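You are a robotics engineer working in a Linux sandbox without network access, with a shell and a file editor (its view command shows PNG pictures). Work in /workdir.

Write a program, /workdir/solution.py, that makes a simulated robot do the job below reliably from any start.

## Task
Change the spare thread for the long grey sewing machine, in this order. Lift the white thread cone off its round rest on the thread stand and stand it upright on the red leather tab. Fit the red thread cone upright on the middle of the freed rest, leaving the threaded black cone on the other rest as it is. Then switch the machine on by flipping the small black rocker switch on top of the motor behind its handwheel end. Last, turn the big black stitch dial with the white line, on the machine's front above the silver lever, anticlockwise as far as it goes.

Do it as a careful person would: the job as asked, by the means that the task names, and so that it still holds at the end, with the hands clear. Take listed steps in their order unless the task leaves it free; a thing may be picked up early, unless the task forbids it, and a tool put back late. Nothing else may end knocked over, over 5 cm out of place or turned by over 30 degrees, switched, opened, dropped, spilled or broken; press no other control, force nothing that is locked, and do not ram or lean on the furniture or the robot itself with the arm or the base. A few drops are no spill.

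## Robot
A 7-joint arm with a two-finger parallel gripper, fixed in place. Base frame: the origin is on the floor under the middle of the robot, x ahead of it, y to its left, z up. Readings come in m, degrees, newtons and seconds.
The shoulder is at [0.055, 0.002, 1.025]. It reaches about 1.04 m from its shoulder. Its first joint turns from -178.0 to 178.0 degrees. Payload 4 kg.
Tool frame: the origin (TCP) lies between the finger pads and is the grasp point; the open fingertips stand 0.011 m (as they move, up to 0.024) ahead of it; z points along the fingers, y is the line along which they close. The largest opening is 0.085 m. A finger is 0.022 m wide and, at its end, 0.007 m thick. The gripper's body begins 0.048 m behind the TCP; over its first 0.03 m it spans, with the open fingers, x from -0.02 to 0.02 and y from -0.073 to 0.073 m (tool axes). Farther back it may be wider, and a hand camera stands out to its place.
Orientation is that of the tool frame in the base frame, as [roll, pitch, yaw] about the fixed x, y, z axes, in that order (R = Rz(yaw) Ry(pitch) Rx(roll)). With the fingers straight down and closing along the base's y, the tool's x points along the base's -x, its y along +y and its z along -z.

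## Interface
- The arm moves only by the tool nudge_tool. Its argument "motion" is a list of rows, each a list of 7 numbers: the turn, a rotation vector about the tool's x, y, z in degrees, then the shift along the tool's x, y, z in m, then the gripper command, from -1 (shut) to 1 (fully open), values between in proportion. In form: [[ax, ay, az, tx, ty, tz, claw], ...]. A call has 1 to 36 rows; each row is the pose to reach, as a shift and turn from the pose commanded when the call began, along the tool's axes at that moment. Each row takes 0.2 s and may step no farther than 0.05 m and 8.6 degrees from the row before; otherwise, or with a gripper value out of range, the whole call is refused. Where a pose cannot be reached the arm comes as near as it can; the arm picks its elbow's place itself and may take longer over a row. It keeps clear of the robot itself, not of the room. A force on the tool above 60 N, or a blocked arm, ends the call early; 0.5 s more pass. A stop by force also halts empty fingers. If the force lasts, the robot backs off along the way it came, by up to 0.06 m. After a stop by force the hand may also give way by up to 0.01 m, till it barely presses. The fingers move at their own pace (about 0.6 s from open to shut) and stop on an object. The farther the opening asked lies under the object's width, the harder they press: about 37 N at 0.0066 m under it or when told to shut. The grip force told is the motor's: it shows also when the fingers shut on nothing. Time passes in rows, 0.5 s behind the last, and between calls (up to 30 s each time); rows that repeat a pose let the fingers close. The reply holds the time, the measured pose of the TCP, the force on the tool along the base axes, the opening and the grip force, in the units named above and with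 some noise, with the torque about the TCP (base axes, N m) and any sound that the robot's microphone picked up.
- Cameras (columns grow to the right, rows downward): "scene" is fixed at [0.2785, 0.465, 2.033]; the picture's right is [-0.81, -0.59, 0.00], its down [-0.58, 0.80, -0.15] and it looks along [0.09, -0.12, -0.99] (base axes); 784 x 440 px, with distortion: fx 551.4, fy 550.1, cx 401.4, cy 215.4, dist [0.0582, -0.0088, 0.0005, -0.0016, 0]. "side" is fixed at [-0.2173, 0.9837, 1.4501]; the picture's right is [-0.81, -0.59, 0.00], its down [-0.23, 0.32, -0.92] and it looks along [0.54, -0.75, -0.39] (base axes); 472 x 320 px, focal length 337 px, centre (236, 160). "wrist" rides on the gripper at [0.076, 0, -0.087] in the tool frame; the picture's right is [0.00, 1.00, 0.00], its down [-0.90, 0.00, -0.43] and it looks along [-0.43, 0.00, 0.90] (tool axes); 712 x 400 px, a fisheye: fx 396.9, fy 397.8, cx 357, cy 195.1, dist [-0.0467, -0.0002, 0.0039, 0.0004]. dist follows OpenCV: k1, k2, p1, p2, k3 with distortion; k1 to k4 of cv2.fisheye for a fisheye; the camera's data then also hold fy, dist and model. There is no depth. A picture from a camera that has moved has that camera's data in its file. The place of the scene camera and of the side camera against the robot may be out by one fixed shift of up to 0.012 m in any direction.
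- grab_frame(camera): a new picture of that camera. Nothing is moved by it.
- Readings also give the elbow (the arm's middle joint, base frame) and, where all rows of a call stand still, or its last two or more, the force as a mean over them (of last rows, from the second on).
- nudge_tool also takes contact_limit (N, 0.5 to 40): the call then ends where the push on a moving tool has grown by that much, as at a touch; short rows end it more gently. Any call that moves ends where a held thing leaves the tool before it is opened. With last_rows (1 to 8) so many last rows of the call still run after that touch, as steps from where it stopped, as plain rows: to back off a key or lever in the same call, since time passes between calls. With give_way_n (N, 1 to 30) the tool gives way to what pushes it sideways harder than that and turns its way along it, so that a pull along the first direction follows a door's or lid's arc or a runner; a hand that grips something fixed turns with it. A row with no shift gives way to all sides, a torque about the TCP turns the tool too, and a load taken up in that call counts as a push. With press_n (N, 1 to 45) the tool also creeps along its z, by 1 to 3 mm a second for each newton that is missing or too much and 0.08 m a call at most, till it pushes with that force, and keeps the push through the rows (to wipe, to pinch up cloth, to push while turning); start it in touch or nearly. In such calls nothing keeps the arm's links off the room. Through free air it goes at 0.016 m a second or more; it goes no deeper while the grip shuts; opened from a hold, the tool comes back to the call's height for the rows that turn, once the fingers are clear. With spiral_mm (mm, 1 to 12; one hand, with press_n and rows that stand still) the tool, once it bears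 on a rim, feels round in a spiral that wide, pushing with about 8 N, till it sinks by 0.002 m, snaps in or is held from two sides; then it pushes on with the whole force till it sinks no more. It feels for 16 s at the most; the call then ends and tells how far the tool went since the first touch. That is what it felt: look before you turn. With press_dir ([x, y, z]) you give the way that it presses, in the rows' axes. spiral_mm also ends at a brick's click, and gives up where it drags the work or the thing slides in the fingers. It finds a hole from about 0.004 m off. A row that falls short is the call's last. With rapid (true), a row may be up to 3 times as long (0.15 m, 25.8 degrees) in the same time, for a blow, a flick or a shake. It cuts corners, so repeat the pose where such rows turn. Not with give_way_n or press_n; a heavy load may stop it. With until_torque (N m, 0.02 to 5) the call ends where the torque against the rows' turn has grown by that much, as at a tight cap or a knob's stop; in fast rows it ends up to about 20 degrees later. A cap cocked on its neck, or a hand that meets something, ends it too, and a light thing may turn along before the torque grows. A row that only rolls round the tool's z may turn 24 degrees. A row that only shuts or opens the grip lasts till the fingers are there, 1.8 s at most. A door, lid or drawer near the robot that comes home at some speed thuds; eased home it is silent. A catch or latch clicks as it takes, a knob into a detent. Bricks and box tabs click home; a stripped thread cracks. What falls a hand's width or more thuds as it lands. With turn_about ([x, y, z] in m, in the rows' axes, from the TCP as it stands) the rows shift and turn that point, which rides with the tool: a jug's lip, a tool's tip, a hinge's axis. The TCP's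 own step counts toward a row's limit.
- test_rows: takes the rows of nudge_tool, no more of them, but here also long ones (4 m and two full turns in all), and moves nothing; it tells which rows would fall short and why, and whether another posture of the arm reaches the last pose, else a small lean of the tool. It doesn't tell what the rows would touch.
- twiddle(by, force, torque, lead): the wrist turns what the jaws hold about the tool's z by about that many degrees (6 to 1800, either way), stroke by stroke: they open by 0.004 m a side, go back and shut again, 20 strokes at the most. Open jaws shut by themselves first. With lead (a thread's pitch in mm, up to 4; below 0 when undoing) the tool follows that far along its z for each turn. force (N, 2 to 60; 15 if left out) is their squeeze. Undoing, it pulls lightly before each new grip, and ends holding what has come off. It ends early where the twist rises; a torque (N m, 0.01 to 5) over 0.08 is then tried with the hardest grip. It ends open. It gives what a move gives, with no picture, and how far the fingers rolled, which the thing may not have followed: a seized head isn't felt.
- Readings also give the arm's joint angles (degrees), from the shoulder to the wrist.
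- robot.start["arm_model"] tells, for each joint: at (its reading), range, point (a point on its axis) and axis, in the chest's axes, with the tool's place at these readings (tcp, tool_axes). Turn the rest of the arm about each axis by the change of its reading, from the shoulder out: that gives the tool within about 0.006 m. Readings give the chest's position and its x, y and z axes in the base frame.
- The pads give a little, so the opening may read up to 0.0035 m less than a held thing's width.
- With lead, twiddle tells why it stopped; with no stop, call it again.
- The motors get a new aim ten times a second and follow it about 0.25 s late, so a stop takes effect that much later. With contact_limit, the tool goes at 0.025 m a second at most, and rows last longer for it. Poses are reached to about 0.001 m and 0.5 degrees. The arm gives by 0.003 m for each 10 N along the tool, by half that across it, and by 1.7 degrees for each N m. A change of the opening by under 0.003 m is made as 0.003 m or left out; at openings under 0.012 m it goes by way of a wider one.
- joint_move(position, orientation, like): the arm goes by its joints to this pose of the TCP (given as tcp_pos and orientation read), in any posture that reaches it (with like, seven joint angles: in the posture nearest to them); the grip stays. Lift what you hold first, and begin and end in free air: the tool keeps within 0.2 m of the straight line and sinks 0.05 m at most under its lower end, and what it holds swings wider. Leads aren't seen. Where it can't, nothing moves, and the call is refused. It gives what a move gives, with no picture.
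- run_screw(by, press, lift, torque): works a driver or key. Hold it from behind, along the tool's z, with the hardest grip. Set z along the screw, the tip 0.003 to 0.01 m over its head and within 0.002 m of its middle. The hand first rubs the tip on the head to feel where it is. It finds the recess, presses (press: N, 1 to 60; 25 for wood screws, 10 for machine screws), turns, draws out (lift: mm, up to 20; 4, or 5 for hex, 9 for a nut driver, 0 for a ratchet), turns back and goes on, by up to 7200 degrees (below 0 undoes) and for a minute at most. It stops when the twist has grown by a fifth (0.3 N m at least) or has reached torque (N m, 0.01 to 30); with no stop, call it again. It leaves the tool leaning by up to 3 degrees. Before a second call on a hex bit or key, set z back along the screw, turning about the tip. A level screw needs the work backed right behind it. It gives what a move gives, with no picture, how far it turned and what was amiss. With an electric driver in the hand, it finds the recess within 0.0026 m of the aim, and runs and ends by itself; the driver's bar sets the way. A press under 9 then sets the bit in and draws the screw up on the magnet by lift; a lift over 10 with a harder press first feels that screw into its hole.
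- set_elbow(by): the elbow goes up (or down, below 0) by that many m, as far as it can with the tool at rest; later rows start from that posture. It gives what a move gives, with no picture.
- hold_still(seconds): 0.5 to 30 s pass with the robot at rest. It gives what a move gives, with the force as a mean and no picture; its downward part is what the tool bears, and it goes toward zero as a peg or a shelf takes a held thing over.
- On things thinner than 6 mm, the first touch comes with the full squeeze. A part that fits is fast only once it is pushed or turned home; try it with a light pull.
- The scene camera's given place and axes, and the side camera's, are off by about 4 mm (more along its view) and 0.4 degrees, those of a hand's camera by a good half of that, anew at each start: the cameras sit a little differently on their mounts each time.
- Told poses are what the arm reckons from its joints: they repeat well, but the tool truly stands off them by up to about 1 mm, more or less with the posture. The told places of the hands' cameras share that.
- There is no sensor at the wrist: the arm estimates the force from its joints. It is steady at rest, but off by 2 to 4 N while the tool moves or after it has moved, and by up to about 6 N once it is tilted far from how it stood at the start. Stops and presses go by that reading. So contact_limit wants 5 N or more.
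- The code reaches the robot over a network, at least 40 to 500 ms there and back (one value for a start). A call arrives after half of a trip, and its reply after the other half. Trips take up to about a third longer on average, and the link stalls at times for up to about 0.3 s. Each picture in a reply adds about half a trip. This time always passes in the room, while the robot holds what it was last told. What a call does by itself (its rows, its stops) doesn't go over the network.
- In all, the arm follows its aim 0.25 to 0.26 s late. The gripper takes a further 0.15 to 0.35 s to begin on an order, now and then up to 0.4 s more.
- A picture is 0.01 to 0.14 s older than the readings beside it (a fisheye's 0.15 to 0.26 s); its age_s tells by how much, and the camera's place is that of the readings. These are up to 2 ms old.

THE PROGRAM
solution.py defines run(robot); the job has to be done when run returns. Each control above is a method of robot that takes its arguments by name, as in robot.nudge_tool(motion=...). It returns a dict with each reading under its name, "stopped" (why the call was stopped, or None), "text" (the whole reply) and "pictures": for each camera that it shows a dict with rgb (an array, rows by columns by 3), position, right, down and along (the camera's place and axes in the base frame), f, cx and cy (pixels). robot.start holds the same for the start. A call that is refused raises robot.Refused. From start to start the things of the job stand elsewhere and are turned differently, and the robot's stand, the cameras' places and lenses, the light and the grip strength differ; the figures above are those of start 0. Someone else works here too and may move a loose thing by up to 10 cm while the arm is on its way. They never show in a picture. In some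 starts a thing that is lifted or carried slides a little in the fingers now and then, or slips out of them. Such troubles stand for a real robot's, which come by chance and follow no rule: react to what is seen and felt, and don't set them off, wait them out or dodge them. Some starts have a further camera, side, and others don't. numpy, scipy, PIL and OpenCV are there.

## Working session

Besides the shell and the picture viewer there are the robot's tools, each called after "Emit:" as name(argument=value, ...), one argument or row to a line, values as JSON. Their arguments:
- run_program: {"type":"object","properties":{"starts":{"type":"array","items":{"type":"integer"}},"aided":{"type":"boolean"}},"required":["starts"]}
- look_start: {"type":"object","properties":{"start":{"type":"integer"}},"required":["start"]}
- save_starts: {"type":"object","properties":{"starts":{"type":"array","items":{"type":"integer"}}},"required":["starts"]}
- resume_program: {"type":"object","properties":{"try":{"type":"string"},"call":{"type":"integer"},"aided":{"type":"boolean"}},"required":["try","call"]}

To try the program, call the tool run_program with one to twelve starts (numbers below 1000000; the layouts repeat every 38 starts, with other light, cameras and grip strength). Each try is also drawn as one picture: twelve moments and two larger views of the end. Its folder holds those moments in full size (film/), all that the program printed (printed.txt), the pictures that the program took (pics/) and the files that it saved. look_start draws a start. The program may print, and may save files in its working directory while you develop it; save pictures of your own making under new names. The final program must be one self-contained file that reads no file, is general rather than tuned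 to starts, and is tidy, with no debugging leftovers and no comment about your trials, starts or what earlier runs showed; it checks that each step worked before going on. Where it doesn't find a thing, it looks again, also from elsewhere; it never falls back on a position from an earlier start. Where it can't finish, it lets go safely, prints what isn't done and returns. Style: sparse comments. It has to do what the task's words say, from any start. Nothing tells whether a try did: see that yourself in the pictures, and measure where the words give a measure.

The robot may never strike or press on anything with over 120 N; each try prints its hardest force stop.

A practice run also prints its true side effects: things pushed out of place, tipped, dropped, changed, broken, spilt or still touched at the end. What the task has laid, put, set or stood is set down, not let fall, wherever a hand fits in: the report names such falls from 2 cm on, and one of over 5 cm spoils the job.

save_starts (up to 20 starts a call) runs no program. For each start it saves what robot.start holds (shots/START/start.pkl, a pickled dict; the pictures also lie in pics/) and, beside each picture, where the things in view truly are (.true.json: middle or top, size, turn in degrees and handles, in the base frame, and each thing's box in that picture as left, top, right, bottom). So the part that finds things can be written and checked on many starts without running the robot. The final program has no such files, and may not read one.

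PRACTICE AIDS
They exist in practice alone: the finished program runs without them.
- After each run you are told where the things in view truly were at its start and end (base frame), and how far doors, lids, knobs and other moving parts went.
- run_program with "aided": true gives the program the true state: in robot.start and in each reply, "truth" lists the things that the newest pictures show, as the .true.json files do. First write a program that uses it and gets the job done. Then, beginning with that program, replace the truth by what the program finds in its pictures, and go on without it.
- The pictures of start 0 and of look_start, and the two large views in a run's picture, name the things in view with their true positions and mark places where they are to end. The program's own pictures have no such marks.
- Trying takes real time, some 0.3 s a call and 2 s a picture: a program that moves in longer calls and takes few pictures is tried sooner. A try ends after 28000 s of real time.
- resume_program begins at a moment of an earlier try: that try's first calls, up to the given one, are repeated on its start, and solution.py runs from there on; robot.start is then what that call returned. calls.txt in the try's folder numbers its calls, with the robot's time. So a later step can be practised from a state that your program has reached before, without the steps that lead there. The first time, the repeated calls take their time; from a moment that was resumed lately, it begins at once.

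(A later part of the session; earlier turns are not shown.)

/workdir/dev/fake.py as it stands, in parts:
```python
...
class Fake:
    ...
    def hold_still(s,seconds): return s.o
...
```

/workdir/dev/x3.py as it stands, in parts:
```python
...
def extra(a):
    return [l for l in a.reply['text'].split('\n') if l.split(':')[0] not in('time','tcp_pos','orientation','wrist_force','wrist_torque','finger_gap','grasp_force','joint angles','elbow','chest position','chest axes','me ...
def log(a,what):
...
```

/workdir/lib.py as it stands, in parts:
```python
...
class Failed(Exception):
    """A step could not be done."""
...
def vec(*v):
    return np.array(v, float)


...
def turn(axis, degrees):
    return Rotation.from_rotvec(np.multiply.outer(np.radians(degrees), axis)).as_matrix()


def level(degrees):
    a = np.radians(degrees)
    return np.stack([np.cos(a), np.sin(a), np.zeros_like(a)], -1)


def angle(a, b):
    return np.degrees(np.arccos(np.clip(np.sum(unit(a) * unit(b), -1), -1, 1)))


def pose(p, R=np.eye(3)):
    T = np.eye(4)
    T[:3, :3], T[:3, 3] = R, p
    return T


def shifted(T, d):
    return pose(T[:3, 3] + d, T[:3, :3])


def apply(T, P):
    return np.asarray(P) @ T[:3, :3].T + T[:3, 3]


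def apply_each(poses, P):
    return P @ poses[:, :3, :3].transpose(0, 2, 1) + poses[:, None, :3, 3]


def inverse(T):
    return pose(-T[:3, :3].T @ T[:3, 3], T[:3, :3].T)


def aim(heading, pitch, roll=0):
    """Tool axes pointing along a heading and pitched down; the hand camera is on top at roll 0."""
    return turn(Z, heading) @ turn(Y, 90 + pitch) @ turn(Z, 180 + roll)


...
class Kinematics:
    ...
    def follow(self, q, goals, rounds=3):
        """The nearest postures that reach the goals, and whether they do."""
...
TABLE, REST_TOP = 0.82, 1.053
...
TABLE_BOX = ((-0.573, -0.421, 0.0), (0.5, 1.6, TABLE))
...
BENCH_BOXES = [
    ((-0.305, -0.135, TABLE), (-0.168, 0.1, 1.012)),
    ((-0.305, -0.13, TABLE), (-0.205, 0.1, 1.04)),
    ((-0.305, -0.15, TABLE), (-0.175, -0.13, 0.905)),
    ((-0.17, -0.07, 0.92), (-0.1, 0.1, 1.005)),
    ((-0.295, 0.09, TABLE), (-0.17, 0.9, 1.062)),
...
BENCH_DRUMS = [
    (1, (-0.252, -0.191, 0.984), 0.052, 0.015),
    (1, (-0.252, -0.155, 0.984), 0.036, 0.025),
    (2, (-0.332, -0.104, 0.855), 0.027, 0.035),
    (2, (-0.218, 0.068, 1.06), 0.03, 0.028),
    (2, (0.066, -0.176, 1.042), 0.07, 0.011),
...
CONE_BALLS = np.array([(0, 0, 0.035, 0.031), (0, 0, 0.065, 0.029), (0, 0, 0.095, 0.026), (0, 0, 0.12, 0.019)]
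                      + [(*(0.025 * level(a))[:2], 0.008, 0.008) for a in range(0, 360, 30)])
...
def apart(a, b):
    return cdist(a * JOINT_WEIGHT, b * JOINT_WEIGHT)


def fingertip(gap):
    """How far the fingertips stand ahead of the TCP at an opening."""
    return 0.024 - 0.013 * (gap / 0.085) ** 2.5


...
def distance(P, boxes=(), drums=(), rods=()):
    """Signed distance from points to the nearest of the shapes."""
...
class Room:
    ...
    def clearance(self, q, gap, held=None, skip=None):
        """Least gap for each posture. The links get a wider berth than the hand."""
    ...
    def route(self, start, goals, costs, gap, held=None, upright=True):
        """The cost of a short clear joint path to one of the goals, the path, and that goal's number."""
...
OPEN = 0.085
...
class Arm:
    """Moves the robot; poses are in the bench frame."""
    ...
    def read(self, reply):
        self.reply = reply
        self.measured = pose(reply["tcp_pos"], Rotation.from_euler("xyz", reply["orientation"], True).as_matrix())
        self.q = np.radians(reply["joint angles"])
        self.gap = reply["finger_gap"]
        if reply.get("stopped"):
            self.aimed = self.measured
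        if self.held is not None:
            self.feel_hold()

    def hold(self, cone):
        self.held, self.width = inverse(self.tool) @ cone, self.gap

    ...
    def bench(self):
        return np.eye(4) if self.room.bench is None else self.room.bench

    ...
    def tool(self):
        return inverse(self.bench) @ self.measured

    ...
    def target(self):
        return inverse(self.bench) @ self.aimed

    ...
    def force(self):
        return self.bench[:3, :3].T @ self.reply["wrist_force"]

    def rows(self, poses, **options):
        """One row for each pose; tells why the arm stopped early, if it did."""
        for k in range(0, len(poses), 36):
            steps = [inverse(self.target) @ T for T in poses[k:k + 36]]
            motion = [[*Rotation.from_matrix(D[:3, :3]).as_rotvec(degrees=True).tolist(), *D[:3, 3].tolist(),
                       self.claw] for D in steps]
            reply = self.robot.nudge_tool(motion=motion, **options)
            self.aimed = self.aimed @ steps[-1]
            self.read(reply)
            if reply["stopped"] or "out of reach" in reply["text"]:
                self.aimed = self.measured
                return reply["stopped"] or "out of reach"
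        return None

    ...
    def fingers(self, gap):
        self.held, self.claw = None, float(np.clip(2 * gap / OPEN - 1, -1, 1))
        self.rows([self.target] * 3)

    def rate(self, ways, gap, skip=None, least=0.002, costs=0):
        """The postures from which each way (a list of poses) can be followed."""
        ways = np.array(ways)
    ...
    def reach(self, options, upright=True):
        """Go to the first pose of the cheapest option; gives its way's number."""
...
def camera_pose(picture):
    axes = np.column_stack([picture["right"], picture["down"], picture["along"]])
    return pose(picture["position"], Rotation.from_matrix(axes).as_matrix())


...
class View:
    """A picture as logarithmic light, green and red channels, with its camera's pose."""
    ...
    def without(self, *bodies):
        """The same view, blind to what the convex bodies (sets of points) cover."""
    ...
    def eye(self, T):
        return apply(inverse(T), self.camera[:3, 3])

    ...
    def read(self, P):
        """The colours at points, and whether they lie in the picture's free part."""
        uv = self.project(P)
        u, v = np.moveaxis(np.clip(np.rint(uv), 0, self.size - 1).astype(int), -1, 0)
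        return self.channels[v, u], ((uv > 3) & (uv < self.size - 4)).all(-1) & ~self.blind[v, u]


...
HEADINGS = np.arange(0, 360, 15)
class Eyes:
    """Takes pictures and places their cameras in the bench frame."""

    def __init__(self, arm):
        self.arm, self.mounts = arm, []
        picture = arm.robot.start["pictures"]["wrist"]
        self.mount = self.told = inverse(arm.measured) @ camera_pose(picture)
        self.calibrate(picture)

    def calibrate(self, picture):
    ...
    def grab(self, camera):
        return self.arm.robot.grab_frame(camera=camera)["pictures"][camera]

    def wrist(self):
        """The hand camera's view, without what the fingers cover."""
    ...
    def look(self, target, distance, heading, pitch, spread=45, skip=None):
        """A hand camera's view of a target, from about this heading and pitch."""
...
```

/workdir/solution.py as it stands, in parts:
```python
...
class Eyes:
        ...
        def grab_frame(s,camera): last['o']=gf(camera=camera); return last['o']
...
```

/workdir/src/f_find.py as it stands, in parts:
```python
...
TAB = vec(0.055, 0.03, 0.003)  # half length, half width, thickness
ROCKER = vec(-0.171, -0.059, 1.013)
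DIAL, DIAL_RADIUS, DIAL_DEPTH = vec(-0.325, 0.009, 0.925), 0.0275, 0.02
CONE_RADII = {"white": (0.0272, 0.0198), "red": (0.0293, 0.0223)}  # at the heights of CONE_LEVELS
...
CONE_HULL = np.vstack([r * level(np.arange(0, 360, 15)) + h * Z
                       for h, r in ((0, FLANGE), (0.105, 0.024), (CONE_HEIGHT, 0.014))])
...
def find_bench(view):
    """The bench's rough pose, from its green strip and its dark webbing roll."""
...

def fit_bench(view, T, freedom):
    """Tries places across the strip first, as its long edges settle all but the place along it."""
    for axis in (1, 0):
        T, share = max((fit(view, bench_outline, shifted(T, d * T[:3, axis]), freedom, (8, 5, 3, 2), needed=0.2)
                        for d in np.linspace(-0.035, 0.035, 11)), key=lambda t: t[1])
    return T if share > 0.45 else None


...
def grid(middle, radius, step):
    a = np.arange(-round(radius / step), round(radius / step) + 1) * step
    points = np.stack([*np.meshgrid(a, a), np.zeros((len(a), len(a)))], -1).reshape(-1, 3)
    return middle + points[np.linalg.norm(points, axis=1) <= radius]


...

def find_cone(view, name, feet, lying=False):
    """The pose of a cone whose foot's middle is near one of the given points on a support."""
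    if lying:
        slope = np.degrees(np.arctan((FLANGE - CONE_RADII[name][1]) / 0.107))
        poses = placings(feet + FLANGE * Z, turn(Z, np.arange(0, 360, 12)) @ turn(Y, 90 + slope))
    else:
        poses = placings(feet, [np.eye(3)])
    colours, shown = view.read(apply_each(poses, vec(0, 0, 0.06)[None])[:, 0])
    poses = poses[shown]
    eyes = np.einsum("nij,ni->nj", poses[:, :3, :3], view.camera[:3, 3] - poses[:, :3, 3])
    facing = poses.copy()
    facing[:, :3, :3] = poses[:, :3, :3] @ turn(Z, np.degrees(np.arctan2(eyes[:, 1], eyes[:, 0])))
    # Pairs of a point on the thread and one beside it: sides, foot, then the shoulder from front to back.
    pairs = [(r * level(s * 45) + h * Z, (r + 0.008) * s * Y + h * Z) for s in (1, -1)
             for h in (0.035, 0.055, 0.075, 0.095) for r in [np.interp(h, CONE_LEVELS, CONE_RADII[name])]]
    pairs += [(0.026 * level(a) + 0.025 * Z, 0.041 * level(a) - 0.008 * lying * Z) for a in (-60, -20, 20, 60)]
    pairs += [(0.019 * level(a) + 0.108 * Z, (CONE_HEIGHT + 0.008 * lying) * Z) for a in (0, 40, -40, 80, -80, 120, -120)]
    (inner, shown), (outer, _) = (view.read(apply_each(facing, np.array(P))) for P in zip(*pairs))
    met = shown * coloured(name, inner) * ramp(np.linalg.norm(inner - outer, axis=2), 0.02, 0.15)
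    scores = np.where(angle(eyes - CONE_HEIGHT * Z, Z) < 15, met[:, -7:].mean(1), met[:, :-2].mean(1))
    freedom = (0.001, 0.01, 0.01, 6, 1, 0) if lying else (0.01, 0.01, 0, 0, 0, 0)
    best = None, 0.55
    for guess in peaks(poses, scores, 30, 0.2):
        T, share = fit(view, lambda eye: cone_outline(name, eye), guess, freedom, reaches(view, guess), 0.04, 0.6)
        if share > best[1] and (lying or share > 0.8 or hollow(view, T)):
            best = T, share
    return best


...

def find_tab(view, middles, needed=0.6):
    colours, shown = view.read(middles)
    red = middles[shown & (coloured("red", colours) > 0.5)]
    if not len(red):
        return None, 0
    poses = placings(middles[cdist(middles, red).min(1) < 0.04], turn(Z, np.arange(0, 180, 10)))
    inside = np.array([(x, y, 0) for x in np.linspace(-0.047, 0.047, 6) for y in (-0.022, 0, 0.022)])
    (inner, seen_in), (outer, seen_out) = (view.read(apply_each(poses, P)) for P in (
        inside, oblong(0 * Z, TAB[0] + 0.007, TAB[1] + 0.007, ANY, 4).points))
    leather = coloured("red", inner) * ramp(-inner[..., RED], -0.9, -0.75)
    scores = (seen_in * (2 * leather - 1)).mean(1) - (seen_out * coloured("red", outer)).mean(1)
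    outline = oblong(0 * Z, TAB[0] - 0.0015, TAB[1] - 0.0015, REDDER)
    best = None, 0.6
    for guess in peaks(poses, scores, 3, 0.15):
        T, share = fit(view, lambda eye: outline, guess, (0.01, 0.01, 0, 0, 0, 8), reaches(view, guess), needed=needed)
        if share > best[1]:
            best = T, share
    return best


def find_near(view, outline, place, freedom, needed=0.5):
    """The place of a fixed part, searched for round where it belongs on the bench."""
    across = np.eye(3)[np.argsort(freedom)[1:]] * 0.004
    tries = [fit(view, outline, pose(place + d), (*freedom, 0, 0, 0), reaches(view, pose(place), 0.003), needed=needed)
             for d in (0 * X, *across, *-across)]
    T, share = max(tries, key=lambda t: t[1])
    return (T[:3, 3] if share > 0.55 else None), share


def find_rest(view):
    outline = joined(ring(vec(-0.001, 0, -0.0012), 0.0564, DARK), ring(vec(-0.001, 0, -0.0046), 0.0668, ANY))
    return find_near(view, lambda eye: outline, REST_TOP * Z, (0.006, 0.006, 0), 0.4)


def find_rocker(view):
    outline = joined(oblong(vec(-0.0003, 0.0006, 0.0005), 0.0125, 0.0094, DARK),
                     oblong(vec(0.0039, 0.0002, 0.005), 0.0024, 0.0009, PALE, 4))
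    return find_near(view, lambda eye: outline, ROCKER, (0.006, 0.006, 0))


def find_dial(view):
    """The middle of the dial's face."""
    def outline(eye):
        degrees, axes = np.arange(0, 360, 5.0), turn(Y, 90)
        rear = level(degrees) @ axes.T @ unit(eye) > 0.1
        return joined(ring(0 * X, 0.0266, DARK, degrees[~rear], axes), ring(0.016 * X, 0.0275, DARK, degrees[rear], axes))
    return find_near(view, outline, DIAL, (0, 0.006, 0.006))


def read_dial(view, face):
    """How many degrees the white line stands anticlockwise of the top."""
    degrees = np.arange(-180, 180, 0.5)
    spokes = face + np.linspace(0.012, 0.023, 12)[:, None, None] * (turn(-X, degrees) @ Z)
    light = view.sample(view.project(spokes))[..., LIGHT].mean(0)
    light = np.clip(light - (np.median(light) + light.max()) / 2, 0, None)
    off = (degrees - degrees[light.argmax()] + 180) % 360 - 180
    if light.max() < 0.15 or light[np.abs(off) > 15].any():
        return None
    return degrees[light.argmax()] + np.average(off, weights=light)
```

```bash
cd /workdir && python3 - <<'E'
import re
p='src/f_find.py'; s=open(p).read()
s=s.replace('''    if not len(red):
        return None, 0
''','''    if not len(red):
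        return None
''')
s=s.replace('''        if share > best[1]:
            best = T, share
    return best


def find_near''','''        if share > best[1]:
            best = T, share
    return best[0]


def find_near''')
s=s.replace('return (T[:3, 3] if share > 0.55 else None), share','return T[:3, 3] if share > 0.55 else None')
s=s.replace('DIAL, DIAL_RADIUS, DIAL_DEPTH = vec(-0.325, 0.009, 0.925), 0.0275, 0.02','DIAL, DIAL_DEPTH = vec(-0.325, 0.009, 0.925), 0.02')
s=s.replace('''    poses = poses[shown]
    eyes =''','''    poses = poses[shown]
    if not len(poses):
        return None, 0.0
    eyes =''')
s=s.replace('''    colours, shown = view.read(apply_each(poses, vec(0, 0, 0.06)[None])[:, 0])
    poses = poses[shown]
''','''    poses = poses[view.read(apply_each(poses, vec(0, 0, 0.06)[None])[:, 0])[1]]
''')
open(p,'w').write(s)
p='src/d_arm.py'; s=open(p).read()
s=s.replace('''        self.rows([self.target] * 3)
''','''        self.rows([self.target] * 3)
        if self.gap < gap - 0.004:
            self.rows([self.target] * 5)
''')
open(p,'w').write(s)
E
cat > src/h_survey.py <<'E'


# Hand camera views of the work area: target, distance, heading, pitch.
OVERVIEWS = [(vec(-0.25, -0.24, TABLE), 0.46, 90, 80), (vec(-0.4, -0.27, TABLE), 0.38, 45, 65),
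             (vec(-0.13, -0.29, TABLE), 0.38, 110, 65), (vec(-0.3, -0.25, TABLE), 0.4, 90, 45),
             (vec(-0.42, -0.12, TABLE), 0.38, 0, 65)]
ROUND_A_CONE = [(0.28, 90, 60), (0.3, 0, 70), (0.28, 180, 55), (0.28, 60, 35)]


def standing(cone):
    return cone[2, 2] > 0.9


class Survey:
    """Finds the bench and keeps track of the cones and the tab on it."""

    def __init__(self, arm):
        self.arm, self.room, self.eyes = arm, arm.room, Eyes(arm)
        self.scene = self.tab = None

    def begin(self):
        first = self.rough_bench()
        self.room.cones["white"] = pose(REST_TOP * Z)
        if first is not None:
            self.note(first)
        for view in self.looks(OVERVIEWS):
            T = fit_bench(view, np.eye(4), (0.02, 0.02, 0, 0, 0, 2))
            if T is not None:
                self.room.bench, self.room.doubt = self.room.bench @ T, 0.005
                view.camera = inverse(T) @ view.camera
                self.note(view)
                break
        else:
            raise Failed("the hand camera does not find the bench")
        views = self.sweep()
        while self.tab is None or "red" not in self.room.cones:
            view = next(views, None)
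            if view is None:
                raise Failed("the leather tab is not in sight" if self.tab is None else "the red cone is not in sight")
            self.note(view)
        self.centre_on_rest()

    def rough_bench(self):
        """Places the bench from the fixed cameras; gives the scene camera's view, if that could be matched to it."""
        for lift in (0, 0.1, 0.1):
            if lift:
                self.arm.line(shifted(self.arm.target, lift * Z), contact_limit=8)
            for name in ("scene", "side"):
                if name not in self.arm.robot.start["pictures"]:
                    continue
                picture = self.eyes.grab(name)
                view = View(picture, camera_pose(picture))
                T = find_bench(view)
                T = None if T is None else fit_bench(view, T, (0.015, 0.015, 0.008, 0.4, 0.4, 2))
                if T is not None:
                    yaw = np.degrees(np.arctan2(T[1, 0], T[0, 0]))
                    self.room.bench, self.room.doubt = pose(apply(T, TABLE * Z) * (X + Y), turn(Z, yaw)), 0.025
                    if name == "side":
                        return None
                    self.scene = view.camera = inverse(T) @ view.camera
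                    return view
        raise Failed("the bench is not in sight")

    def centre_on_rest(self):
        cone, rest = self.inspect("white", find_rest)
        if rest is None:
            raise Failed("the white cone on its rest is not in sight")
        off = rest - REST_TOP * Z
        self.room.bench, self.room.doubt = self.room.bench @ pose(off), 0.0
        self.room.cones["white"] = shifted(cone, -off)

    def glance(self):
        """The scene camera's view, if it has been matched to the bench."""
        if self.scene is not None:
            yield View(self.eyes.grab("scene"), self.scene)

    def looks(self, places, **options):
        for place in places:
            try:
                yield self.eyes.look(*place, **options)
            except Failed:
                continue

    def sweep(self):
        yield from self.glance()
        for view in self.looks(OVERVIEWS[1:] + OVERVIEWS[:1]):
            yield view
            yield from self.glance()

    def round(self, name):
        """Near views of a cone: from where the hand is, then from other sides."""
        middle = apply(self.room.cones[name], 0.05 * Z)
        camera = self.arm.tool @ self.eyes.mount
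        if np.linalg.norm(middle - camera[:3, 3]) < 0.32 and angle(middle - camera[:3, 3], camera[:3, 2]) < 25:
            yield self.eyes.wrist()
        yield from self.looks([(middle, *place) for place in ROUND_A_CONE], skip=name)

    def table(self, step, height=TABLE, middle=vec(-0.25, -0.2, 0), radius=0.45):
        """The free places of the table."""
        P = grid(vec(*middle[:2], height), radius, step)
        return P[(P[:, :2] > TABLE_BOX[0][:2]).all(1) & (distance(P + 0.03 * Z, BENCH_BOXES[:-1], BENCH_DRUMS) > 0.015)]

    def unmasked(self, view):
        """A view without what the known cones cover."""
        cones = list(self.room.cones.values()) + ([] if self.arm.held is None else [self.arm.tool @ self.arm.held])
        return view.without(*(apply(T, CONE_HULL) for T in cones))

    def note(self, view):
        """Takes over the places of the red cone on the table and of the tab, where a view shows them."""
        red = find_cone(view, "red", self.table(0.005))[0]
        if red is not None:
            self.room.cones["red"] = red
        tab = find_tab(self.unmasked(view), self.table(0.006, TABLE + TAB[2]))
        if tab is not None:
            self.tab = tab

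    def inspect(self, name, find_support):
        """A standing cone and its support, measured in one view."""
        foot, cone = self.room.cones[name][:3, 3], None
        for view in self.round(name):
            seen = find_cone(view, name, grid(foot, 0.05, 0.004))[0]
            if seen is not None:
                cone = self.room.cones[name] = seen
                support = find_support(self.unmasked(view))
                if support is not None:
                    return cone, support
        return cone, None

    def spot(self, name):
        """Where a cone is to stand: the middle of the rest, or as near the tab's middle as there is room."""
        if name == "red":
            return REST_TOP * Z
        shifts = np.array([(x, y, 0) for x in np.linspace(-0.02, 0.02, 9) for y in (-0.006, -0.003, 0, 0.003, 0.006)])
        spots = apply(self.tab, shifts)
        clear = (self.room.free(spots[:, None] + CONE_BALLS[:, :3], name, False) - CONE_BALLS[:, 3]).min(1)
        return spots[np.argmax(np.minimum(clear, 0.012) - np.abs(shifts) @ vec(0.15, 0.4, 0))]

    def seated(self, name):
        """Whether a cone is seen to stand where it belongs."""
        near = self.table(0.004, TABLE + TAB[2], self.room.cones[name][:3, 3], 0.15)
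        cone, support = self.inspect(name, find_rest if name == "red" else lambda view: find_tab(view, near, 0.3))
        if cone is None:
            self.search(name)
            return False
        if name == "red":
            return np.linalg.norm(cone[:3, 3] - (REST_TOP * Z if support is None else support)) < 0.007
        if support is None:
            support = next((T for T in (find_tab(self.unmasked(view), near, 0.3) for view in self.sweep())
                            if T is not None), None)
        if support is None:
            raise Failed("the leather tab is not in sight")
        self.tab = support
        return np.linalg.norm(cone[:3, 3] - self.spot(name)) < 0.01

    def close_up(self, name):
        """The pose of the cone before the hand, or None."""
        last, view = self.room.cones[name], self.eyes.wrist()
        height = last[2, 3] if standing(last) else TABLE
        for radius in (0.02, 0.05 if height > 1 else 0.13):
            cone = find_cone(view, name, grid(vec(*last[:2, 3], height), radius, 0.004), not standing(last))[0]
            if cone is not None:
                self.room.cones[name] = cone
                return cone
        return None

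    def search(self, name):
        """Looks for a cone, standing or lying, on the rest and all over the table."""
        for views in (self.glance(), self.round(name), self.sweep()):
            for view in views:
                for feet, lying in ((grid(REST_TOP * Z, 0.05, 0.004), False), (self.table(0.005), False),
                                    (self.table(0.01), True)):
                    cone = find_cone(view, name, feet, lying)[0]
                    if cone is not None:
                        self.room.cones[name] = cone
                        return
        raise Failed(f"the {name} cone is not in sight")
E
cat > src/i_cones.py <<'E'


# Low grips leave a cone room to slide before its taper lets it out: pitch, height, how far short of the axis.
GRIPS = [pose(vec(-short, 0, height), aim(0, pitch))
         for pitch, height, short in ((30, 0.05, 0), (20, 0.05, 0), (40, 0.062, 0.004), (50, 0.076, 0.004))]
GRIP_COSTS = vec(0, 0.3, 2, 5)
LET_GO = 0.07


class Porter:
    """Moves the cones."""

    def __init__(self, survey):
        self.survey, self.arm, self.room = survey, survey.arm, survey.room
        self.name = self.source = None

    def move(self, name):
        trouble = f"the {name} cone does not stay where it belongs"
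        for _ in range(6):
            try:
                if self.arm.held is None:
                    self.pick(name)
                self.put(lambda: self.survey.spot(name))
                if self.survey.seated(name):
                    return
            except Dropped as drop:
                self.recover(drop.args[0])
            except Failed as failure:
                trouble = str(failure)
                self.put_back()
        raise Failed(trouble)

    def way_out(self, foot):
        """Shifts that lift a cone, by way of the side where something overhangs it."""
        def shifts(d):
            return np.array([0.015 * Z, 0.018 * Z + d / 2, 0.02 * Z + d, 0.06 * Z + d, 0.1 * Z + d])

        def merit(d):
            gaps = self.room.free(foot + shifts(d)[:, None] + CONE_BALLS[:, :3], self.name, False) - CONE_BALLS[:, 3]
            return np.minimum(gaps.min(1), 0.025).mean() - 0.02 * np.linalg.norm(d)

        return shifts(max([0 * X, *(0.06 * level(np.arange(0, 360, 22.5)))], key=merit))

    def rate(self, cone, grips, gap, backwards=False):
        """Ways from before a cone to a grip and on up with it, and the grip that each option has."""
        lifts, ways, costs = self.way_out(cone[:3, 3]), [], []
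        for grip in grips:
            for heading in HEADINGS:
                G = cone @ pose(0 * Z, turn(Z, heading)) @ grip
                for back, cost in ((0.1, 0), (0.07, 2)):
                    way = [G @ pose(-back * Z), G @ pose(-0.05 * Z), G] + [shifted(G, d) for d in lifts]
                    ways.append(way[::-1] if backwards else way)
                    costs.append(cost)
        options = self.arm.rate(ways, gap, self.name, costs=costs)
        return options, options.way * len(grips) // len(ways)

    def plan(self):
        """The ways to take the cone, with the cost of carrying it on from there."""
        cone = self.room.cones[self.name]
        picks, grip = self.rate(cone, GRIPS, OPEN)
        puts, put_grip = self.rate(pose(self.survey.spot(self.name)), GRIPS, LET_GO, True)
        if not np.isin(grip, put_grip).any():
            raise Failed(f"there is no room to take the {self.name} cone and set it down")
        carry = np.where(grip[:, None] == put_grip, 2 * apart(picks.last, puts.first) + puts.cost, np.inf)
        picks.cost += GRIP_COSTS[grip] + carry.min(1)
        empty, tried = 0.5 * apart(picks.first, [self.arm.q])[:, 0], np.zeros(len(grip), bool)
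        del self.room.cones[self.name]
        for _ in range(6):
            k = np.argmin(picks.cost + empty)
            if tried[k] or np.isinf(picks.cost[k]):
                break
            ends = [e for e in np.argsort(carry[k])[:15] if np.isfinite(carry[k, e])]
            held = inverse(picks.ways[picks.way[k], 2]) @ cone
            cost = self.room.route(picks.last[k], puts.first[ends], puts.cost[ends] / 2, 0.05, held, standing(cone))[0]
            alike = (apart(picks.last, picks.last[[k]])[:, 0] < 0.8) & (grip == grip[k]) & ~tried
            picks.cost[alike] += min(2 * cost - carry[k].min(), 30)
            tried |= alike
        self.room.cones[self.name] = cone
        picks.cost = 2 * (picks.cost + 3 * ~tried)
        return picks

    def pick(self, name):
        arm, self.name = self.arm, name
        for _ in range(6):
            arm.fingers(OPEN)
            planned, options = self.room.cones[name], self.plan()
            way = options.ways[arm.reach(options)]
            for stage, step in ((way[1], 0.02), (way[2], 0.01)):
                cone = self.survey.close_up(name)
                if cone is None or np.linalg.norm(apply(cone, 0.05 * Z) - apply(planned, 0.05 * Z)) > 0.01:
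                    break
                off = apply(cone, 0.05 * Z) - apply(planned, 0.05 * Z)
                if arm.line(shifted(stage, off), step=step):
                    break
            else:
                arm.fingers(0)
                if 0.04 < arm.gap < 0.06 and arm.reply["grasp_force"] > 10:
                    self.source = vec(*cone[:2, 3], cone[2, 3] if standing(cone) else TABLE)
                    arm.hold(shifted(cone, -arm.tool[:3, 1] * apply(inverse(arm.tool) @ cone, 0.05 * Z)[1]))
                    del self.room.cones[name]
                    if arm.line(*(shifted(T, off) for T in way[3:]), step=0.01):
                        raise Failed(f"the {name} cone met something as it was lifted")
                    return
                arm.fingers(OPEN)
            arm.line(way[0])
            if cone is None:
                self.survey.search(name)
        raise Failed(f"the {name} cone could not be gripped")

    def put(self, find_spot):
        arm = self.arm
        for _ in range(5):
            spot = find_spot()
            options = self.rate(pose(spot), [inverse(arm.held)], LET_GO, True)[0]
            way = options.ways[arm.reach(options, standing(arm.tool @ arm.held))]
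            if self.name == "white":
                for view in (self.survey.eyes.wrist(), *self.survey.glance()):
                    self.survey.note(view)
            if np.linalg.norm(find_spot() - spot) < 0.008:
                if self.lower(find_spot(), self.way_out(spot)[::-1]):
                    return self.release(np.linalg.norm(way[-1, :3, 3] - way[-3, :3, 3]))
                arm.line(*way[4::-1], step=0.01)
        raise Failed(f"the {self.name} cone could not be set down")

    def lower(self, spot, shifts):
        """Brings the held cone down by way of the shifts; tells whether it is felt to stand on the spot."""
        arm = self.arm
        for shift in shifts[1:]:
            for _ in range(3):
                foot = (arm.target @ arm.held)[:3, 3]
                if not arm.line(shifted(arm.target, spot + shift - foot), step=0.005, contact_limit=8):
                    break
            else:
                return False
        for _ in range(4):
            depth = min(0.05, arm.target[2, 3] - spot[2] - 0.035)
            stopped = arm.line(shifted(arm.target, -depth * Z), step=0.0015, contact_limit=6)
            if stopped and (arm.tool @ arm.held)[2, 3] < spot[2] + 0.006:
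                return True
        return False

    def release(self, back):
        arm = self.arm
        foot = (arm.tool @ arm.held)[:3, 3]
        height = REST_TOP if foot[2] > 1 else TABLE + TAB[2] / 2
        self.room.cones[self.name] = pose(vec(*foot[:2], height))
        arm.fingers(LET_GO)
        arm.line(arm.target @ pose(-back * Z), step=0.015)
        arm.fingers(OPEN)

    def put_back(self):
        """Sets a held cone down where it was taken or, failing that, on the nearest free part of the table."""
        if self.arm.held is None:
            return
        places = self.survey.table(0.06, radius=0.3)
        places = places[(self.room.free(places + 0.1 * Z, supports=False) > 0.09)
                        & (places[:, :2] > np.add(TABLE_BOX[0][:2], 0.06)).all(1)]
        places = places[np.argsort(np.linalg.norm(places - self.arm.tool[:3, 3], axis=1))]
        for spot in (self.source, *places[:4]):
            try:
                return self.put(lambda: spot)
            except Dropped as drop:
                return self.recover(drop.args[0])
            except Failed:
                continue

    def recover(self, cone):
        """After a drop: out of the way, then look for the cone."""
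        foot = cone[:3, 3]
        on_rest = np.hypot(*foot[:2]) < 0.05 and foot[2] > REST_TOP - 0.02
        self.room.cones[self.name] = pose(vec(*foot[:2], REST_TOP if on_rest else TABLE))
        self.arm.fingers(LET_GO)
        ways = [[self.arm.target @ pose(-d * Z) for d in np.linspace(0, back, 4)] for back in (0.1, 0.06, 0.03)]
        for way in ways:
            q = self.arm.kin.follow(np.tile(self.arm.q, (4, 1)), self.arm.bench @ np.array(way), 8)[0]
            if self.room.clearance(q[1:], OPEN, None, self.name).min() > 0.005:
                self.arm.line(way[-1])
                break
        self.arm.fingers(OPEN)
        self.arm.read(self.arm.robot.hold_still(seconds=2))
        self.survey.search(self.name)
E
cat > src/j_controls.py <<'E'


ROCKER_LOOKS = [(ROCKER, 0.17, 0, 78, 90), (ROCKER, 0.2, 90, 70), (ROCKER, 0.2, 0, 60), (ROCKER, 0.25, 45, 80)]
DIAL_LOOKS = [(DIAL, 0.19, 0, 24), (DIAL, 0.22, 20, 36), (DIAL, 0.22, -20, 36), (DIAL, 0.25, 0, 48)]
DIAL_STOP = 60  # where the white line stands at the anticlockwise stop


def tip_on(point, R):
    """The pose that puts the lowest edge of the shut fingertips on a point."""
    corners = np.array([(x, y, fingertip(0)) for x in (-0.011, 0.011) for y in (-0.007, 0.007)]) @ R.T
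    return pose(point - corners[corners[:, 2] < corners[:, 2].min() + 0.0005].mean(0), R)


def switch_on(survey):
    """Presses the raised half of the rocker, in small steps, till it clicks."""
    arm = survey.arm
    for most in (25, 38, 48):
        rocker = next((p for p in map(find_rocker, survey.looks(ROCKER_LOOKS)) if p is not None), None)
        if rocker is None:
            raise Failed("the rocker switch is not in sight")
        arm.fingers(0)
        ways, costs = [], []
        for pitch in (70, 60, 50):
            for heading in range(-90, 91, 30):
                for roll in (0, 180, 90, -90):
                    touch = tip_on(rocker + vec(0.006, 0, 0.006), aim(heading, pitch, roll))
                    ways.append([shifted(touch, height * Z) for height in (0.06, 0.03, 0.012)])
                    costs.append(np.sqrt(abs(heading) / 25) + (70 - pitch) / 10)
        above, _, near = ways[arm.reach(arm.rate(ways, 0, costs=costs))]
        arm.line(shifted(near, -0.006 * Z), step=0.01)
        idle, clicked = arm.force[2], False
        for depth in np.arange(0.009, 0.05, 0.0015):
            stopped = arm.line(shifted(near, -depth * Z))
            clicked = "click" in arm.reply["text"]
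            if clicked or stopped or arm.force[2] - idle > most:
                break
        arm.line(above)
        arm.fingers(OPEN)
        if clicked:
            return
    raise Failed("the rocker switch did not click")


def see_dial(survey):
    for view in survey.looks(DIAL_LOOKS):
        face = find_dial(view)
        line = None if face is None else read_dial(view, face)
        if line is not None:
            return face, line
    raise Failed("the dial is not in sight")


def about_dial(face, T, degrees):
    """A pose turned anticlockwise about the dial's axis."""
    return pose(face, turn(-X, degrees)) @ pose(-face) @ T


def dial_ways(arm, face, sweep):
    ways, costs = [], []
    for tilt in (0, 15, 30, 45, 60):
        for roll in (0, 180):
            R, s = aim(0, tilt, roll), np.sin(np.radians(tilt))
            grip = pose(face + (DIAL_DEPTH - 0.005 - 0.011 * s) * X - fingertip(0.055) * R[:, 2] - 0.007 * s * s * Z, R)
            for lead in range(-30, 31, 10):
                turned = [about_dial(face, grip, lead + d * sweep) for d in np.linspace(-0.5, 0.5, 5)]
                ways.append([turned[0] @ pose(-0.07 * Z), turned[0] @ pose(-0.035 * Z), *turned,
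                             turned[-1] @ pose(-0.05 * Z)])
                costs.append(tilt / 20)
    return arm.rate(ways, 0.066, least=0.001, costs=costs)


def turn_dial(survey):
    """Turns the dial a little past where its stop should be, or till the stop is felt, then reads its line."""
    arm, grip, before = survey.arm, 0.05, None
    for _ in range(7):
        face, line = see_dial(survey)
        left = DIAL_STOP - line
        if left < 2.5 or (left < 5 and before is not None and line - before < 1):
            return
        if before is not None and line - before < 5:
            grip = max(grip - 0.004, 0.04)
        before = line
        for sweep in (left + 10, min(left + 10, 42), min(left + 10, 28)):
            options = dial_ways(arm, face, sweep)
            if len(options.way):
                break
        arm.fingers(0.07)
        way = options.ways[arm.reach(options)]
        if not arm.line(way[2], step=0.01):
            arm.fingers(grip)
            free = np.clip(left - 8, 0, sweep)
            if not arm.rows([about_dial(face, way[2], d) for d in np.arange(3, free, 3)]):
                arm.rows([about_dial(face, way[2], d) for d in np.arange(free, sweep, 1.0)], until_torque=0.7)
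            arm.fingers(0.07)
        arm.line(arm.target @ pose(-0.05 * Z), step=0.01)
        arm.fingers(OPEN)
    raise Failed("the dial does not come to its stop")


def check_cones(porter):
    for name in ("white", "red"):
        if not porter.survey.seated(name):
            porter.move(name)


def run(robot):
    survey = Survey(Arm(robot))
    porter = Porter(survey)
    steps = [("finding the things on the bench", survey.begin),
             ("standing the white cone on the leather tab", lambda: porter.move("white")),
             ("fitting the red cone on the rest", lambda: porter.move("red")),
             ("switching the machine on", lambda: switch_on(survey)),
             ("turning the stitch dial to its stop", lambda: turn_dial(survey)),
             ("checking that both cones still stand in their places", lambda: check_cones(porter))]
    for k, (_, step) in enumerate(steps):
        try:
            step()
        except (Failed, robot.Refused) as trouble:
            porter.put_back()
            print(f"Stopped: {trouble}. Not done: {'; '.join(what for what, _ in steps[k:])}.")
            return
    print("All steps are done.")
E
cat > dev/log.py <<'E'


import pickle, time as _time
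np.set_printoptions(precision=4, suppress=True, linewidth=200)
_S = {"n": 0}
def _mm(v): return str(np.round(np.asarray(v) * 1000, 1).tolist()).replace(" ", "")
def _f(v):
    if v is None: return "None"
    if isinstance(v, tuple): return "(" + ", ".join(_f(x) for x in v) + ")"
    if isinstance(v, np.ndarray) and v.shape == (4, 4): return _mm(v[:3, 3]) + ("" if v[2, 2] > .9 else " LYING" + str(v[:3, 2].round(2))) + f"@{np.degrees(np.arctan2(v[1,0],v[0,0])):.1f}"
    if isinstance(v, np.ndarray) and v.shape == (3,): return _mm(v)
    if isinstance(v, (float, np.floating)): return f"{v:.2f}"
    return str(v)[:60]
def _t(): return f"{_S['arm'].reply['time']:6.1f}" if 'arm' in _S else '   0.0'
def _wrap(owner, name, args=lambda *a, **k: "", before=False):
    get = owner.get if isinstance(owner, dict) else lambda n: getattr(owner, n)
    f = get(name)
    def g(*a, **k):
        if before: print(_t(), ">", name, args(*a, **k))
        c = _time.process_time()
        try: r = f(*a, **k)
        except Exception as e:
            print(_t(), "!!", name, type(e).__name__, _f(e.args[0]) if e.args else ""); raise
        if not before: print(_t(), " ", name, args(*a, **k), "=", _f(r), f"[{_time.process_time()-c:.1f}s]")
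        return r
    owner.__setitem__(name, g) if isinstance(owner, dict) else setattr(owner, name, g)
_G = globals()
_wrap(_G, "find_cone", lambda v, n, f, l=False: f"{getattr(v,'tag','')} {n}{' lying' * l}")
for _n in ("find_tab", "find_rest", "find_rocker", "find_dial", "read_dial", "fit_bench"): _wrap(_G, _n, lambda v, *a: getattr(v, "tag", ""))
for _n in ("switch_on", "turn_dial", "check_cones"): _wrap(_G, _n, before=True)
for _n in ("pick", "put", "put_back", "recover"): _wrap(Porter, _n, lambda s, *a: _f(a[0]) if a and not callable(a[0]) else "", True)
_wrap(Porter, "lower", lambda s, spot, sh: f"spot {_mm(spot)} foot {_f(s.arm.tool @ s.arm.held)} F {s.arm.force.round(1)}")
_wrap(Survey, "seated", lambda s, n: n); _wrap(Survey, "search", lambda s, n: n, True)
_wrap(Arm, "travel", lambda s, p: f"len {np.diag(apart(p[:-1], p[1:])).sum():.1f} legs {len(p)-1} to {_mm(s.tool[:3,3])} z {s.tool[:3,2].round(2)}")
_read = Arm.read
def _r(s, reply):
    _S["arm"] = s
    extra = [l for l in reply.get("text", "").split("\n") if l.startswith("heard") or "out of reach" in l]
    if reply.get("stopped") or extra: print(f"{reply['time']:6.1f}", "  *", (reply.get("stopped") or "")[:110], extra, "F", reply["wrist_force"], "M", reply["wrist_torque"], "z", reply["tcp_pos"][2])
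    if s.held is not None and abs(reply["finger_gap"] - s.gap) > .0003: print(f"{reply['time']:6.1f}", "  * gap", s.gap, "->", reply["finger_gap"])
    _read(s, reply)
Arm.read = _r
_wrap(Arm, "hold", lambda s, c: f"gap {s.gap} force {s.reply['grasp_force']} in tool {_mm(s.held[:3,3])}")
_grab = Eyes.grab
def _g(s, camera):
    o = s.arm.robot.grab_frame(camera=camera); _S["n"] += 1; _S["last"] = o; _S["cam"] = camera
    return o["pictures"][camera]
Eyes.grab = _g
def _keep(view, arm):
    view.tag = f"{_S['cam']}{_S['n']:02d}"; o = _S["last"]
    if not _S.get("dry"): pickle.dump(dict(pic=o["pictures"][_S["cam"]], camera=view.camera, blind=np.packbits(view.blind), bench=arm.bench, tool=arm.tool, held=arm.held, gap=arm.gap, cones=dict(arm.room.cones), truth=o.get("truth")), open(view.tag + ".pkl", "wb"))
    return view
_wrist, _glance = Eyes.wrist, Survey.glance
Eyes.wrist = lambda s: _keep(_wrist(s), s.arm)
Survey.glance = lambda s: (_keep(v, s.arm) for v in _glance(s))
_begin = Survey.begin
def _b(s):
    _begin(s); B = s.room.bench; print(_t(), "bench", _f(B), "tab in base", _f(B @ s.tab), "red in base", _f(B @ s.room.cones["red"]))
Survey.begin = _b
E
cat > build.sh <<'E'
#!/bin/bash
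cd /workdir; cat src/[a-z]_*.py > lib.py; cat lib.py "$@" > solution.py; python3 -m py_compile solution.py
E
chmod +x build.sh; ./build.sh dev/log.py; wc -l lib.py
```

```text
1418 lib.py
```

Emit:
run_program(
  starts=[2],
  aided=true,
)

```text
start 2: the program ran to its end; ended at 225 s after 107 calls; force stops 0; side effects: none; picture: runs/009_start2/film.png
truly, at the start (base frame, m): thread cone middle [0.184, 0.814, 1.12], turned -180.0 degrees; leather tab middle [0.534, 0.36, 0.821], turned -142.0 degrees; thread cone middle [0.482, 0.476, 0.887], turned 7.0 degrees; free spool rest top [0.184, 0.814, 1.053], turned -180.0 degrees; machine power switch middle [0.243, 0.643, 1.015], turned to -12.0 degrees (shut -12.0, open 12.0); stitch length dial middle [0.175, 0.498, 0.925], turned to 60.0 degrees (shut 0.0, open 120.0)
truly, at the end (base frame, m): thread cone middle [0.536, 0.361, 0.89], turned 165.0 degrees; leather tab middle [0.534, 0.36, 0.821], turned -142.0 degrees; thread cone middle [0.184, 0.815, 1.12], turned 52.0 degrees; free spool rest top [0.184, 0.814, 1.053], turned -180.0 degrees; machine power switch middle [0.243, 0.643, 1.015], turned to 12.0 degrees (shut -12.0, open 12.0); stitch length dial middle [0.175, 0.498, 0.925], turned to 0.1 degrees (shut 0.0, open 120.0); sewing thread middle [0.247, 0.89, 1.248]; winder tension knob middle [0.116, 0.596, 1.077], turned to 90.0 degrees (shut 0.0, open 180.0); threaded cone middle [0.36, 0.88, 1.121], turned 180.0 degrees; handwheel middle [0.362, 0.562, 0.984], turned to 0.0 degrees (shut 0.0, open 360.0); wound bobbin middle [0.021, 0.572, 1.05], turned -180.0 degrees; bobbin winder latch middle [0.0, 0.587, 1.05], turned to 0.0 degrees (shut 0.0, open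 46.0); sewing thread middle [-0.082, 0.743, 1.19]; slate webbing roll middle [0.255, 0.852, 0.854], turned 180.0 degrees; cone holder peg middle [0.144, 0.775, 0.839], turned -180.0 degrees; oily tissue middle [0.114, 0.667, 0.841], its own corners [[0.215, 0.746, 0.847], [-0.009, 0.681, 0.848], [0.019, 0.582, 0.84], [0.231, 0.658, 0.881]], 90% lying open
truly, parts that move: machine power switch turns from -12 (shut) to 12 (open) degrees: -12 at the start, -12 to 12 on the way, 12 at the end; stitch length dial turns from 0 (shut) to 120 (open) degrees: 60 at the start, 0.1 to 60 on the way, 0.1 at the end; handwheel turns from 0 (shut) to 360 (open) degrees: 0 at the start, 0 to 0 on the way, 0 at the end; oil reservoir lid turns from 0 (shut) to 110 (open) degrees: -0 at the start, -0 to -0 on the way, -0 at the end; winder tension knob turns from 0 (shut) to 180 (open) degrees: 90 at the start, 90 to 90 on the way, 90 at the end; reverse lever turns from 0 (shut) to 22 (open) degrees: -0 at the start, -0 to -0 on the way, -0 at the end; bobbin winder latch turns from 0 (shut) to 46 (open) degrees: 0 at the start, 0 to 0 on the way, 0 at the end
b wrist08 = [-457.1,-347.6,823.0]@37.3 [0.1s]
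  76.4   seated white = True [0.5s]
  76.4 > pick red
  96.6   travel len 3.1 legs 5 to [-399.7,-236.9,919.9] z [ 0.62 -0.61 -0.5 ] = True [0.0s]
  98.0   find_cone wrist09 red = ([-338.8,-296.4,820.0]@0.0, 0.95) [0.1s]
 101.6   find_cone wrist10 red = ([-339.1,-296.4,820.0]@0.0, 0.75) [0.1s]
 106.2   hold gap 0.054 force 22.9 in tool [-43.5,-0.0,25.3] = None [0.0s]
 109.7 > put 
 115.5   travel len 1.7 legs 2 to [0.3,-0.3,1202.7] z [ 0.86 -0.01 -0.51] = True [0.0s]
 127.4   * stopped in row 17: the force on the tool changed by as much as was asked; the commanded pose now lies on the r [] F [-1.6, -1.0, -0.1] M [0.43, -0.29, -0.28] z 1.1031
 127.4   lower spot [0.0,0.0,1053.0] foot [0.5,1.0,1052.8]@44.9 F [-1.   1.6 -0.1] = True [0.0s]
 134.8   find_cone wrist11 red = ([0.5,1.2,1053.0]@0.0, 0.90) [0.4s]
 134.8   find_rest wrist11 = [-0.1,2.0,1053.0] [0.0s]
 134.8   seated red = True [0.4s]
 134.8 > switch_on 
 140.7   travel len 0.8 legs 2 to [-202.4,-58.1,1075.8] z [ 0.43 -0.   -0.9 ] = True [0.0s]
 142.1   find_rocker wrist12 = [-171.5,-57.0,1013.0] [0.0s]
 147.7   travel len 0.6 legs 1 to [-163.9,-57.5,1104.9] z [ 0.34  0.   -0.94] = True [0.0s]
 158.5   *  ['heard: click'] F [-0.9, 0.3, 5.5] M [0.22, 0.01, -0.07] z 1.0427
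 162.7 > turn_dial 
 173.6   travel len 2.7 legs 3 to [-400.8,-21.9,957.6] z [ 0.82  0.43 -0.37] = True [0.0s]
 175.0   find_dial wrist13 = [-325.0,11.0,924.0] [0.1s]
 175.0   read_dial wrist13 = -0.16 [0.0s]
 182.6   travel len 1.7 legs 1 to [-381.1,-43.8,949.1] z [ 0.71  0.64 -0.3 ] = True [0.0s]
 194.5   * stopped in row 11: the torque grew by the amount asked; the commanded pose is now the measured one [] F [1.3, -1.6, 1.0] M [0.42, 0.03, -0.11] z 0.9338
 203.9   travel len 1.5 legs 1 to [-388.7,8.2,986.5] z [ 0.65 -0.01 -0.76] = True [0.0s]
 205.2   find_dial wrist14 = [-325.0,10.5,924.4] [0.0s]
 205.2   read_dial wrist14 = 60.37 [0.0s]
 205.2 > check_cones 
 217.8   travel len 2.5 legs 1 to [-453.1,-374.0,1044.9] z [ 0.   -0.13 -0.99] = True [0.0s]
 219.2   find_cone wrist15 white = ([-454.6,-349.4,821.5]@0.0, 0.81) [0.3s]
 219.2   find_tab wrist15 = [-454.8,-349.7,823.0]@37.7 [0.1s]
 219.2   seated white = True [0.6s]
 222.7   travel len 0.8 legs 1 to [-102.8,-58.1,1233.5] z [ 0.73  0.12 -0.67] = True [0.0s]
 224.1   find_cone wrist16 red = ([0.2,0.6,1053.0]@0.0, 0.99) [0.3s]
 224.1   find_rest wrist16 = [-0.2,0.4,1053.0] [0.0s]
 224.1   seated red = True [0.5s]
All steps are done.
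```

```bash
cd /workdir && head -30 runs/009_start2/printed.txt | cut -c1-220; cat runs/009_start2/calls.txt | cut -c1-140 | sed -n 8,45p
```

```text
   0.0   fit_bench  = [181.4,814.9,-5.9]@89.8 [0.3s]
   0.0   find_cone  red = ([-338.6,-297.5,820.0]@0.0, 0.86) [0.4s]
   0.0   find_tab  = [-454.9,-348.9,823.0]@37.7 [0.1s]
  14.6   travel len 2.2 legs 1 to [-296.2,-289.6,1163.1] z [ 0.46  0.04 -0.89] = True [0.0s]
  16.0   fit_bench wrist02 = [8.5,-2.2,0.0]@0.3 [0.3s]
  16.0   find_cone wrist02 red = ([-343.7,-298.4,820.0]@0.0, 0.99) [0.3s]
  16.0   find_tab wrist02 = None [0.0s]
  21.2   travel len 0.9 legs 1 to [-102.2,-57.4,1228.2] z [ 0.73  0.12 -0.67] = True [0.0s]
  22.6   find_cone wrist03 white = ([-5.5,-2.3,1053.0]@0.0, 0.74) [0.3s]
  22.6   find_rest wrist03 = [-6.2,-2.5,1053.0] [0.0s]
  22.6 bench [185.3,815.3,0.0]@90.1 tab in base [535.1,361.1,823.0]@127.8 red in base [484.4,472.2,820.0]@90.1
  22.6 > pick white
  33.6   travel len 1.2 legs 1 to [-82.8,-22.1,1153.0] z [ 0.84  0.22 -0.5 ] = True [0.0s]
  35.0   find_cone wrist04 white = ([-0.5,1.8,1053.0]@0.0, 0.87) [0.1s]
  38.6   find_cone wrist05 white = ([-0.8,1.5,1053.0]@0.0, 0.80) [0.1s]
  43.3   hold gap 0.0468 force 22.7 in tool [-43.1,-0.0,24.9] = None [0.0s]
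  47.0 > put 
  54.4   travel len 1.9 legs 3 to [-454.9,-348.7,972.3] z [ 0.87 -0.   -0.5 ] = True [0.0s]
  55.8   find_cone wrist06 red = (None, 0.55) [0.1s]
  55.8   find_tab wrist06 = None [0.0s]
  55.8   find_cone scene07 red = ([-338.3,-298.1,820.0]@0.0, 0.88) [0.4s]
  55.8   find_tab scene07 = None [0.0s]
  69.0   * stopped in row 15: the force on the tool changed by as much as was asked; the commanded pose now lies on the r [] F [0.5, -1.7, -1.1] M [0.51, -0.23, -0.06] z 0.8725
  69.0   lower spot [-454.9,-348.9,823.0] foot [-454.7,-349.8,822.7]@-15.3 F [-1.7 -0.5 -1.1] = True [0.0s]
  76.4   find_cone wrist08 white = ([-454.1,-350.1,821.5]@0.0, 0.74) [0.3s]
  76.4   find_tab wrist08 = [-457.1,-347.6,823.0]@37.3 [0.1s]
  76.4   seated white = True [0.5s]
  76.4 > pick red
  96.6   travel len 3.1 legs 5 to [-399.7,-236.9,919.9] z [ 0.62 -0.61 -0.5 ] = True [0.0s]
  98.0   find_cone wrist09 red = ([-338.8,-296.4,820.0]@0.0, 0.95) [0.1s]
8 22.6 s hold_still
9 23.0 s grab_frame
10 25.0 s nudge_tool
11 30.1 s joint_move
12 33.6 s joint_move
13 35.0 s hold_still
14 35.4 s grab_frame
15 37.2 s nudge_tool
16 38.6 s hold_still
17 39.0 s grab_frame
18 41.2 s nudge_tool
19 43.3 s nudge_tool
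20 47.0 s nudge_tool
21 50.8 s joint_move
22 52.5 s joint_move
23 54.4 s joint_move
24 55.8 s hold_still
25 56.2 s grab_frame
26 56.8 s grab_frame
27 60.0 s nudge_tool
28 62.6 s nudge_tool
29 63.8 s nudge_tool
30 65.0 s nudge_tool
31 69.0 s nudge_tool
32 70.8 s nudge_tool
33 73.3 s nudge_tool
34 75.0 s nudge_tool
35 76.4 s hold_still
36 76.7 s grab_frame
37 78.9 s nudge_tool
38 82.6 s joint_move
39 85.1 s joint_move
40 88.5 s joint_move
41 91.0 s joint_move
42 93.7 s joint_move
43 95.1 s joint_move
44 96.6 s joint_move
45 98.0 s hold_still
```

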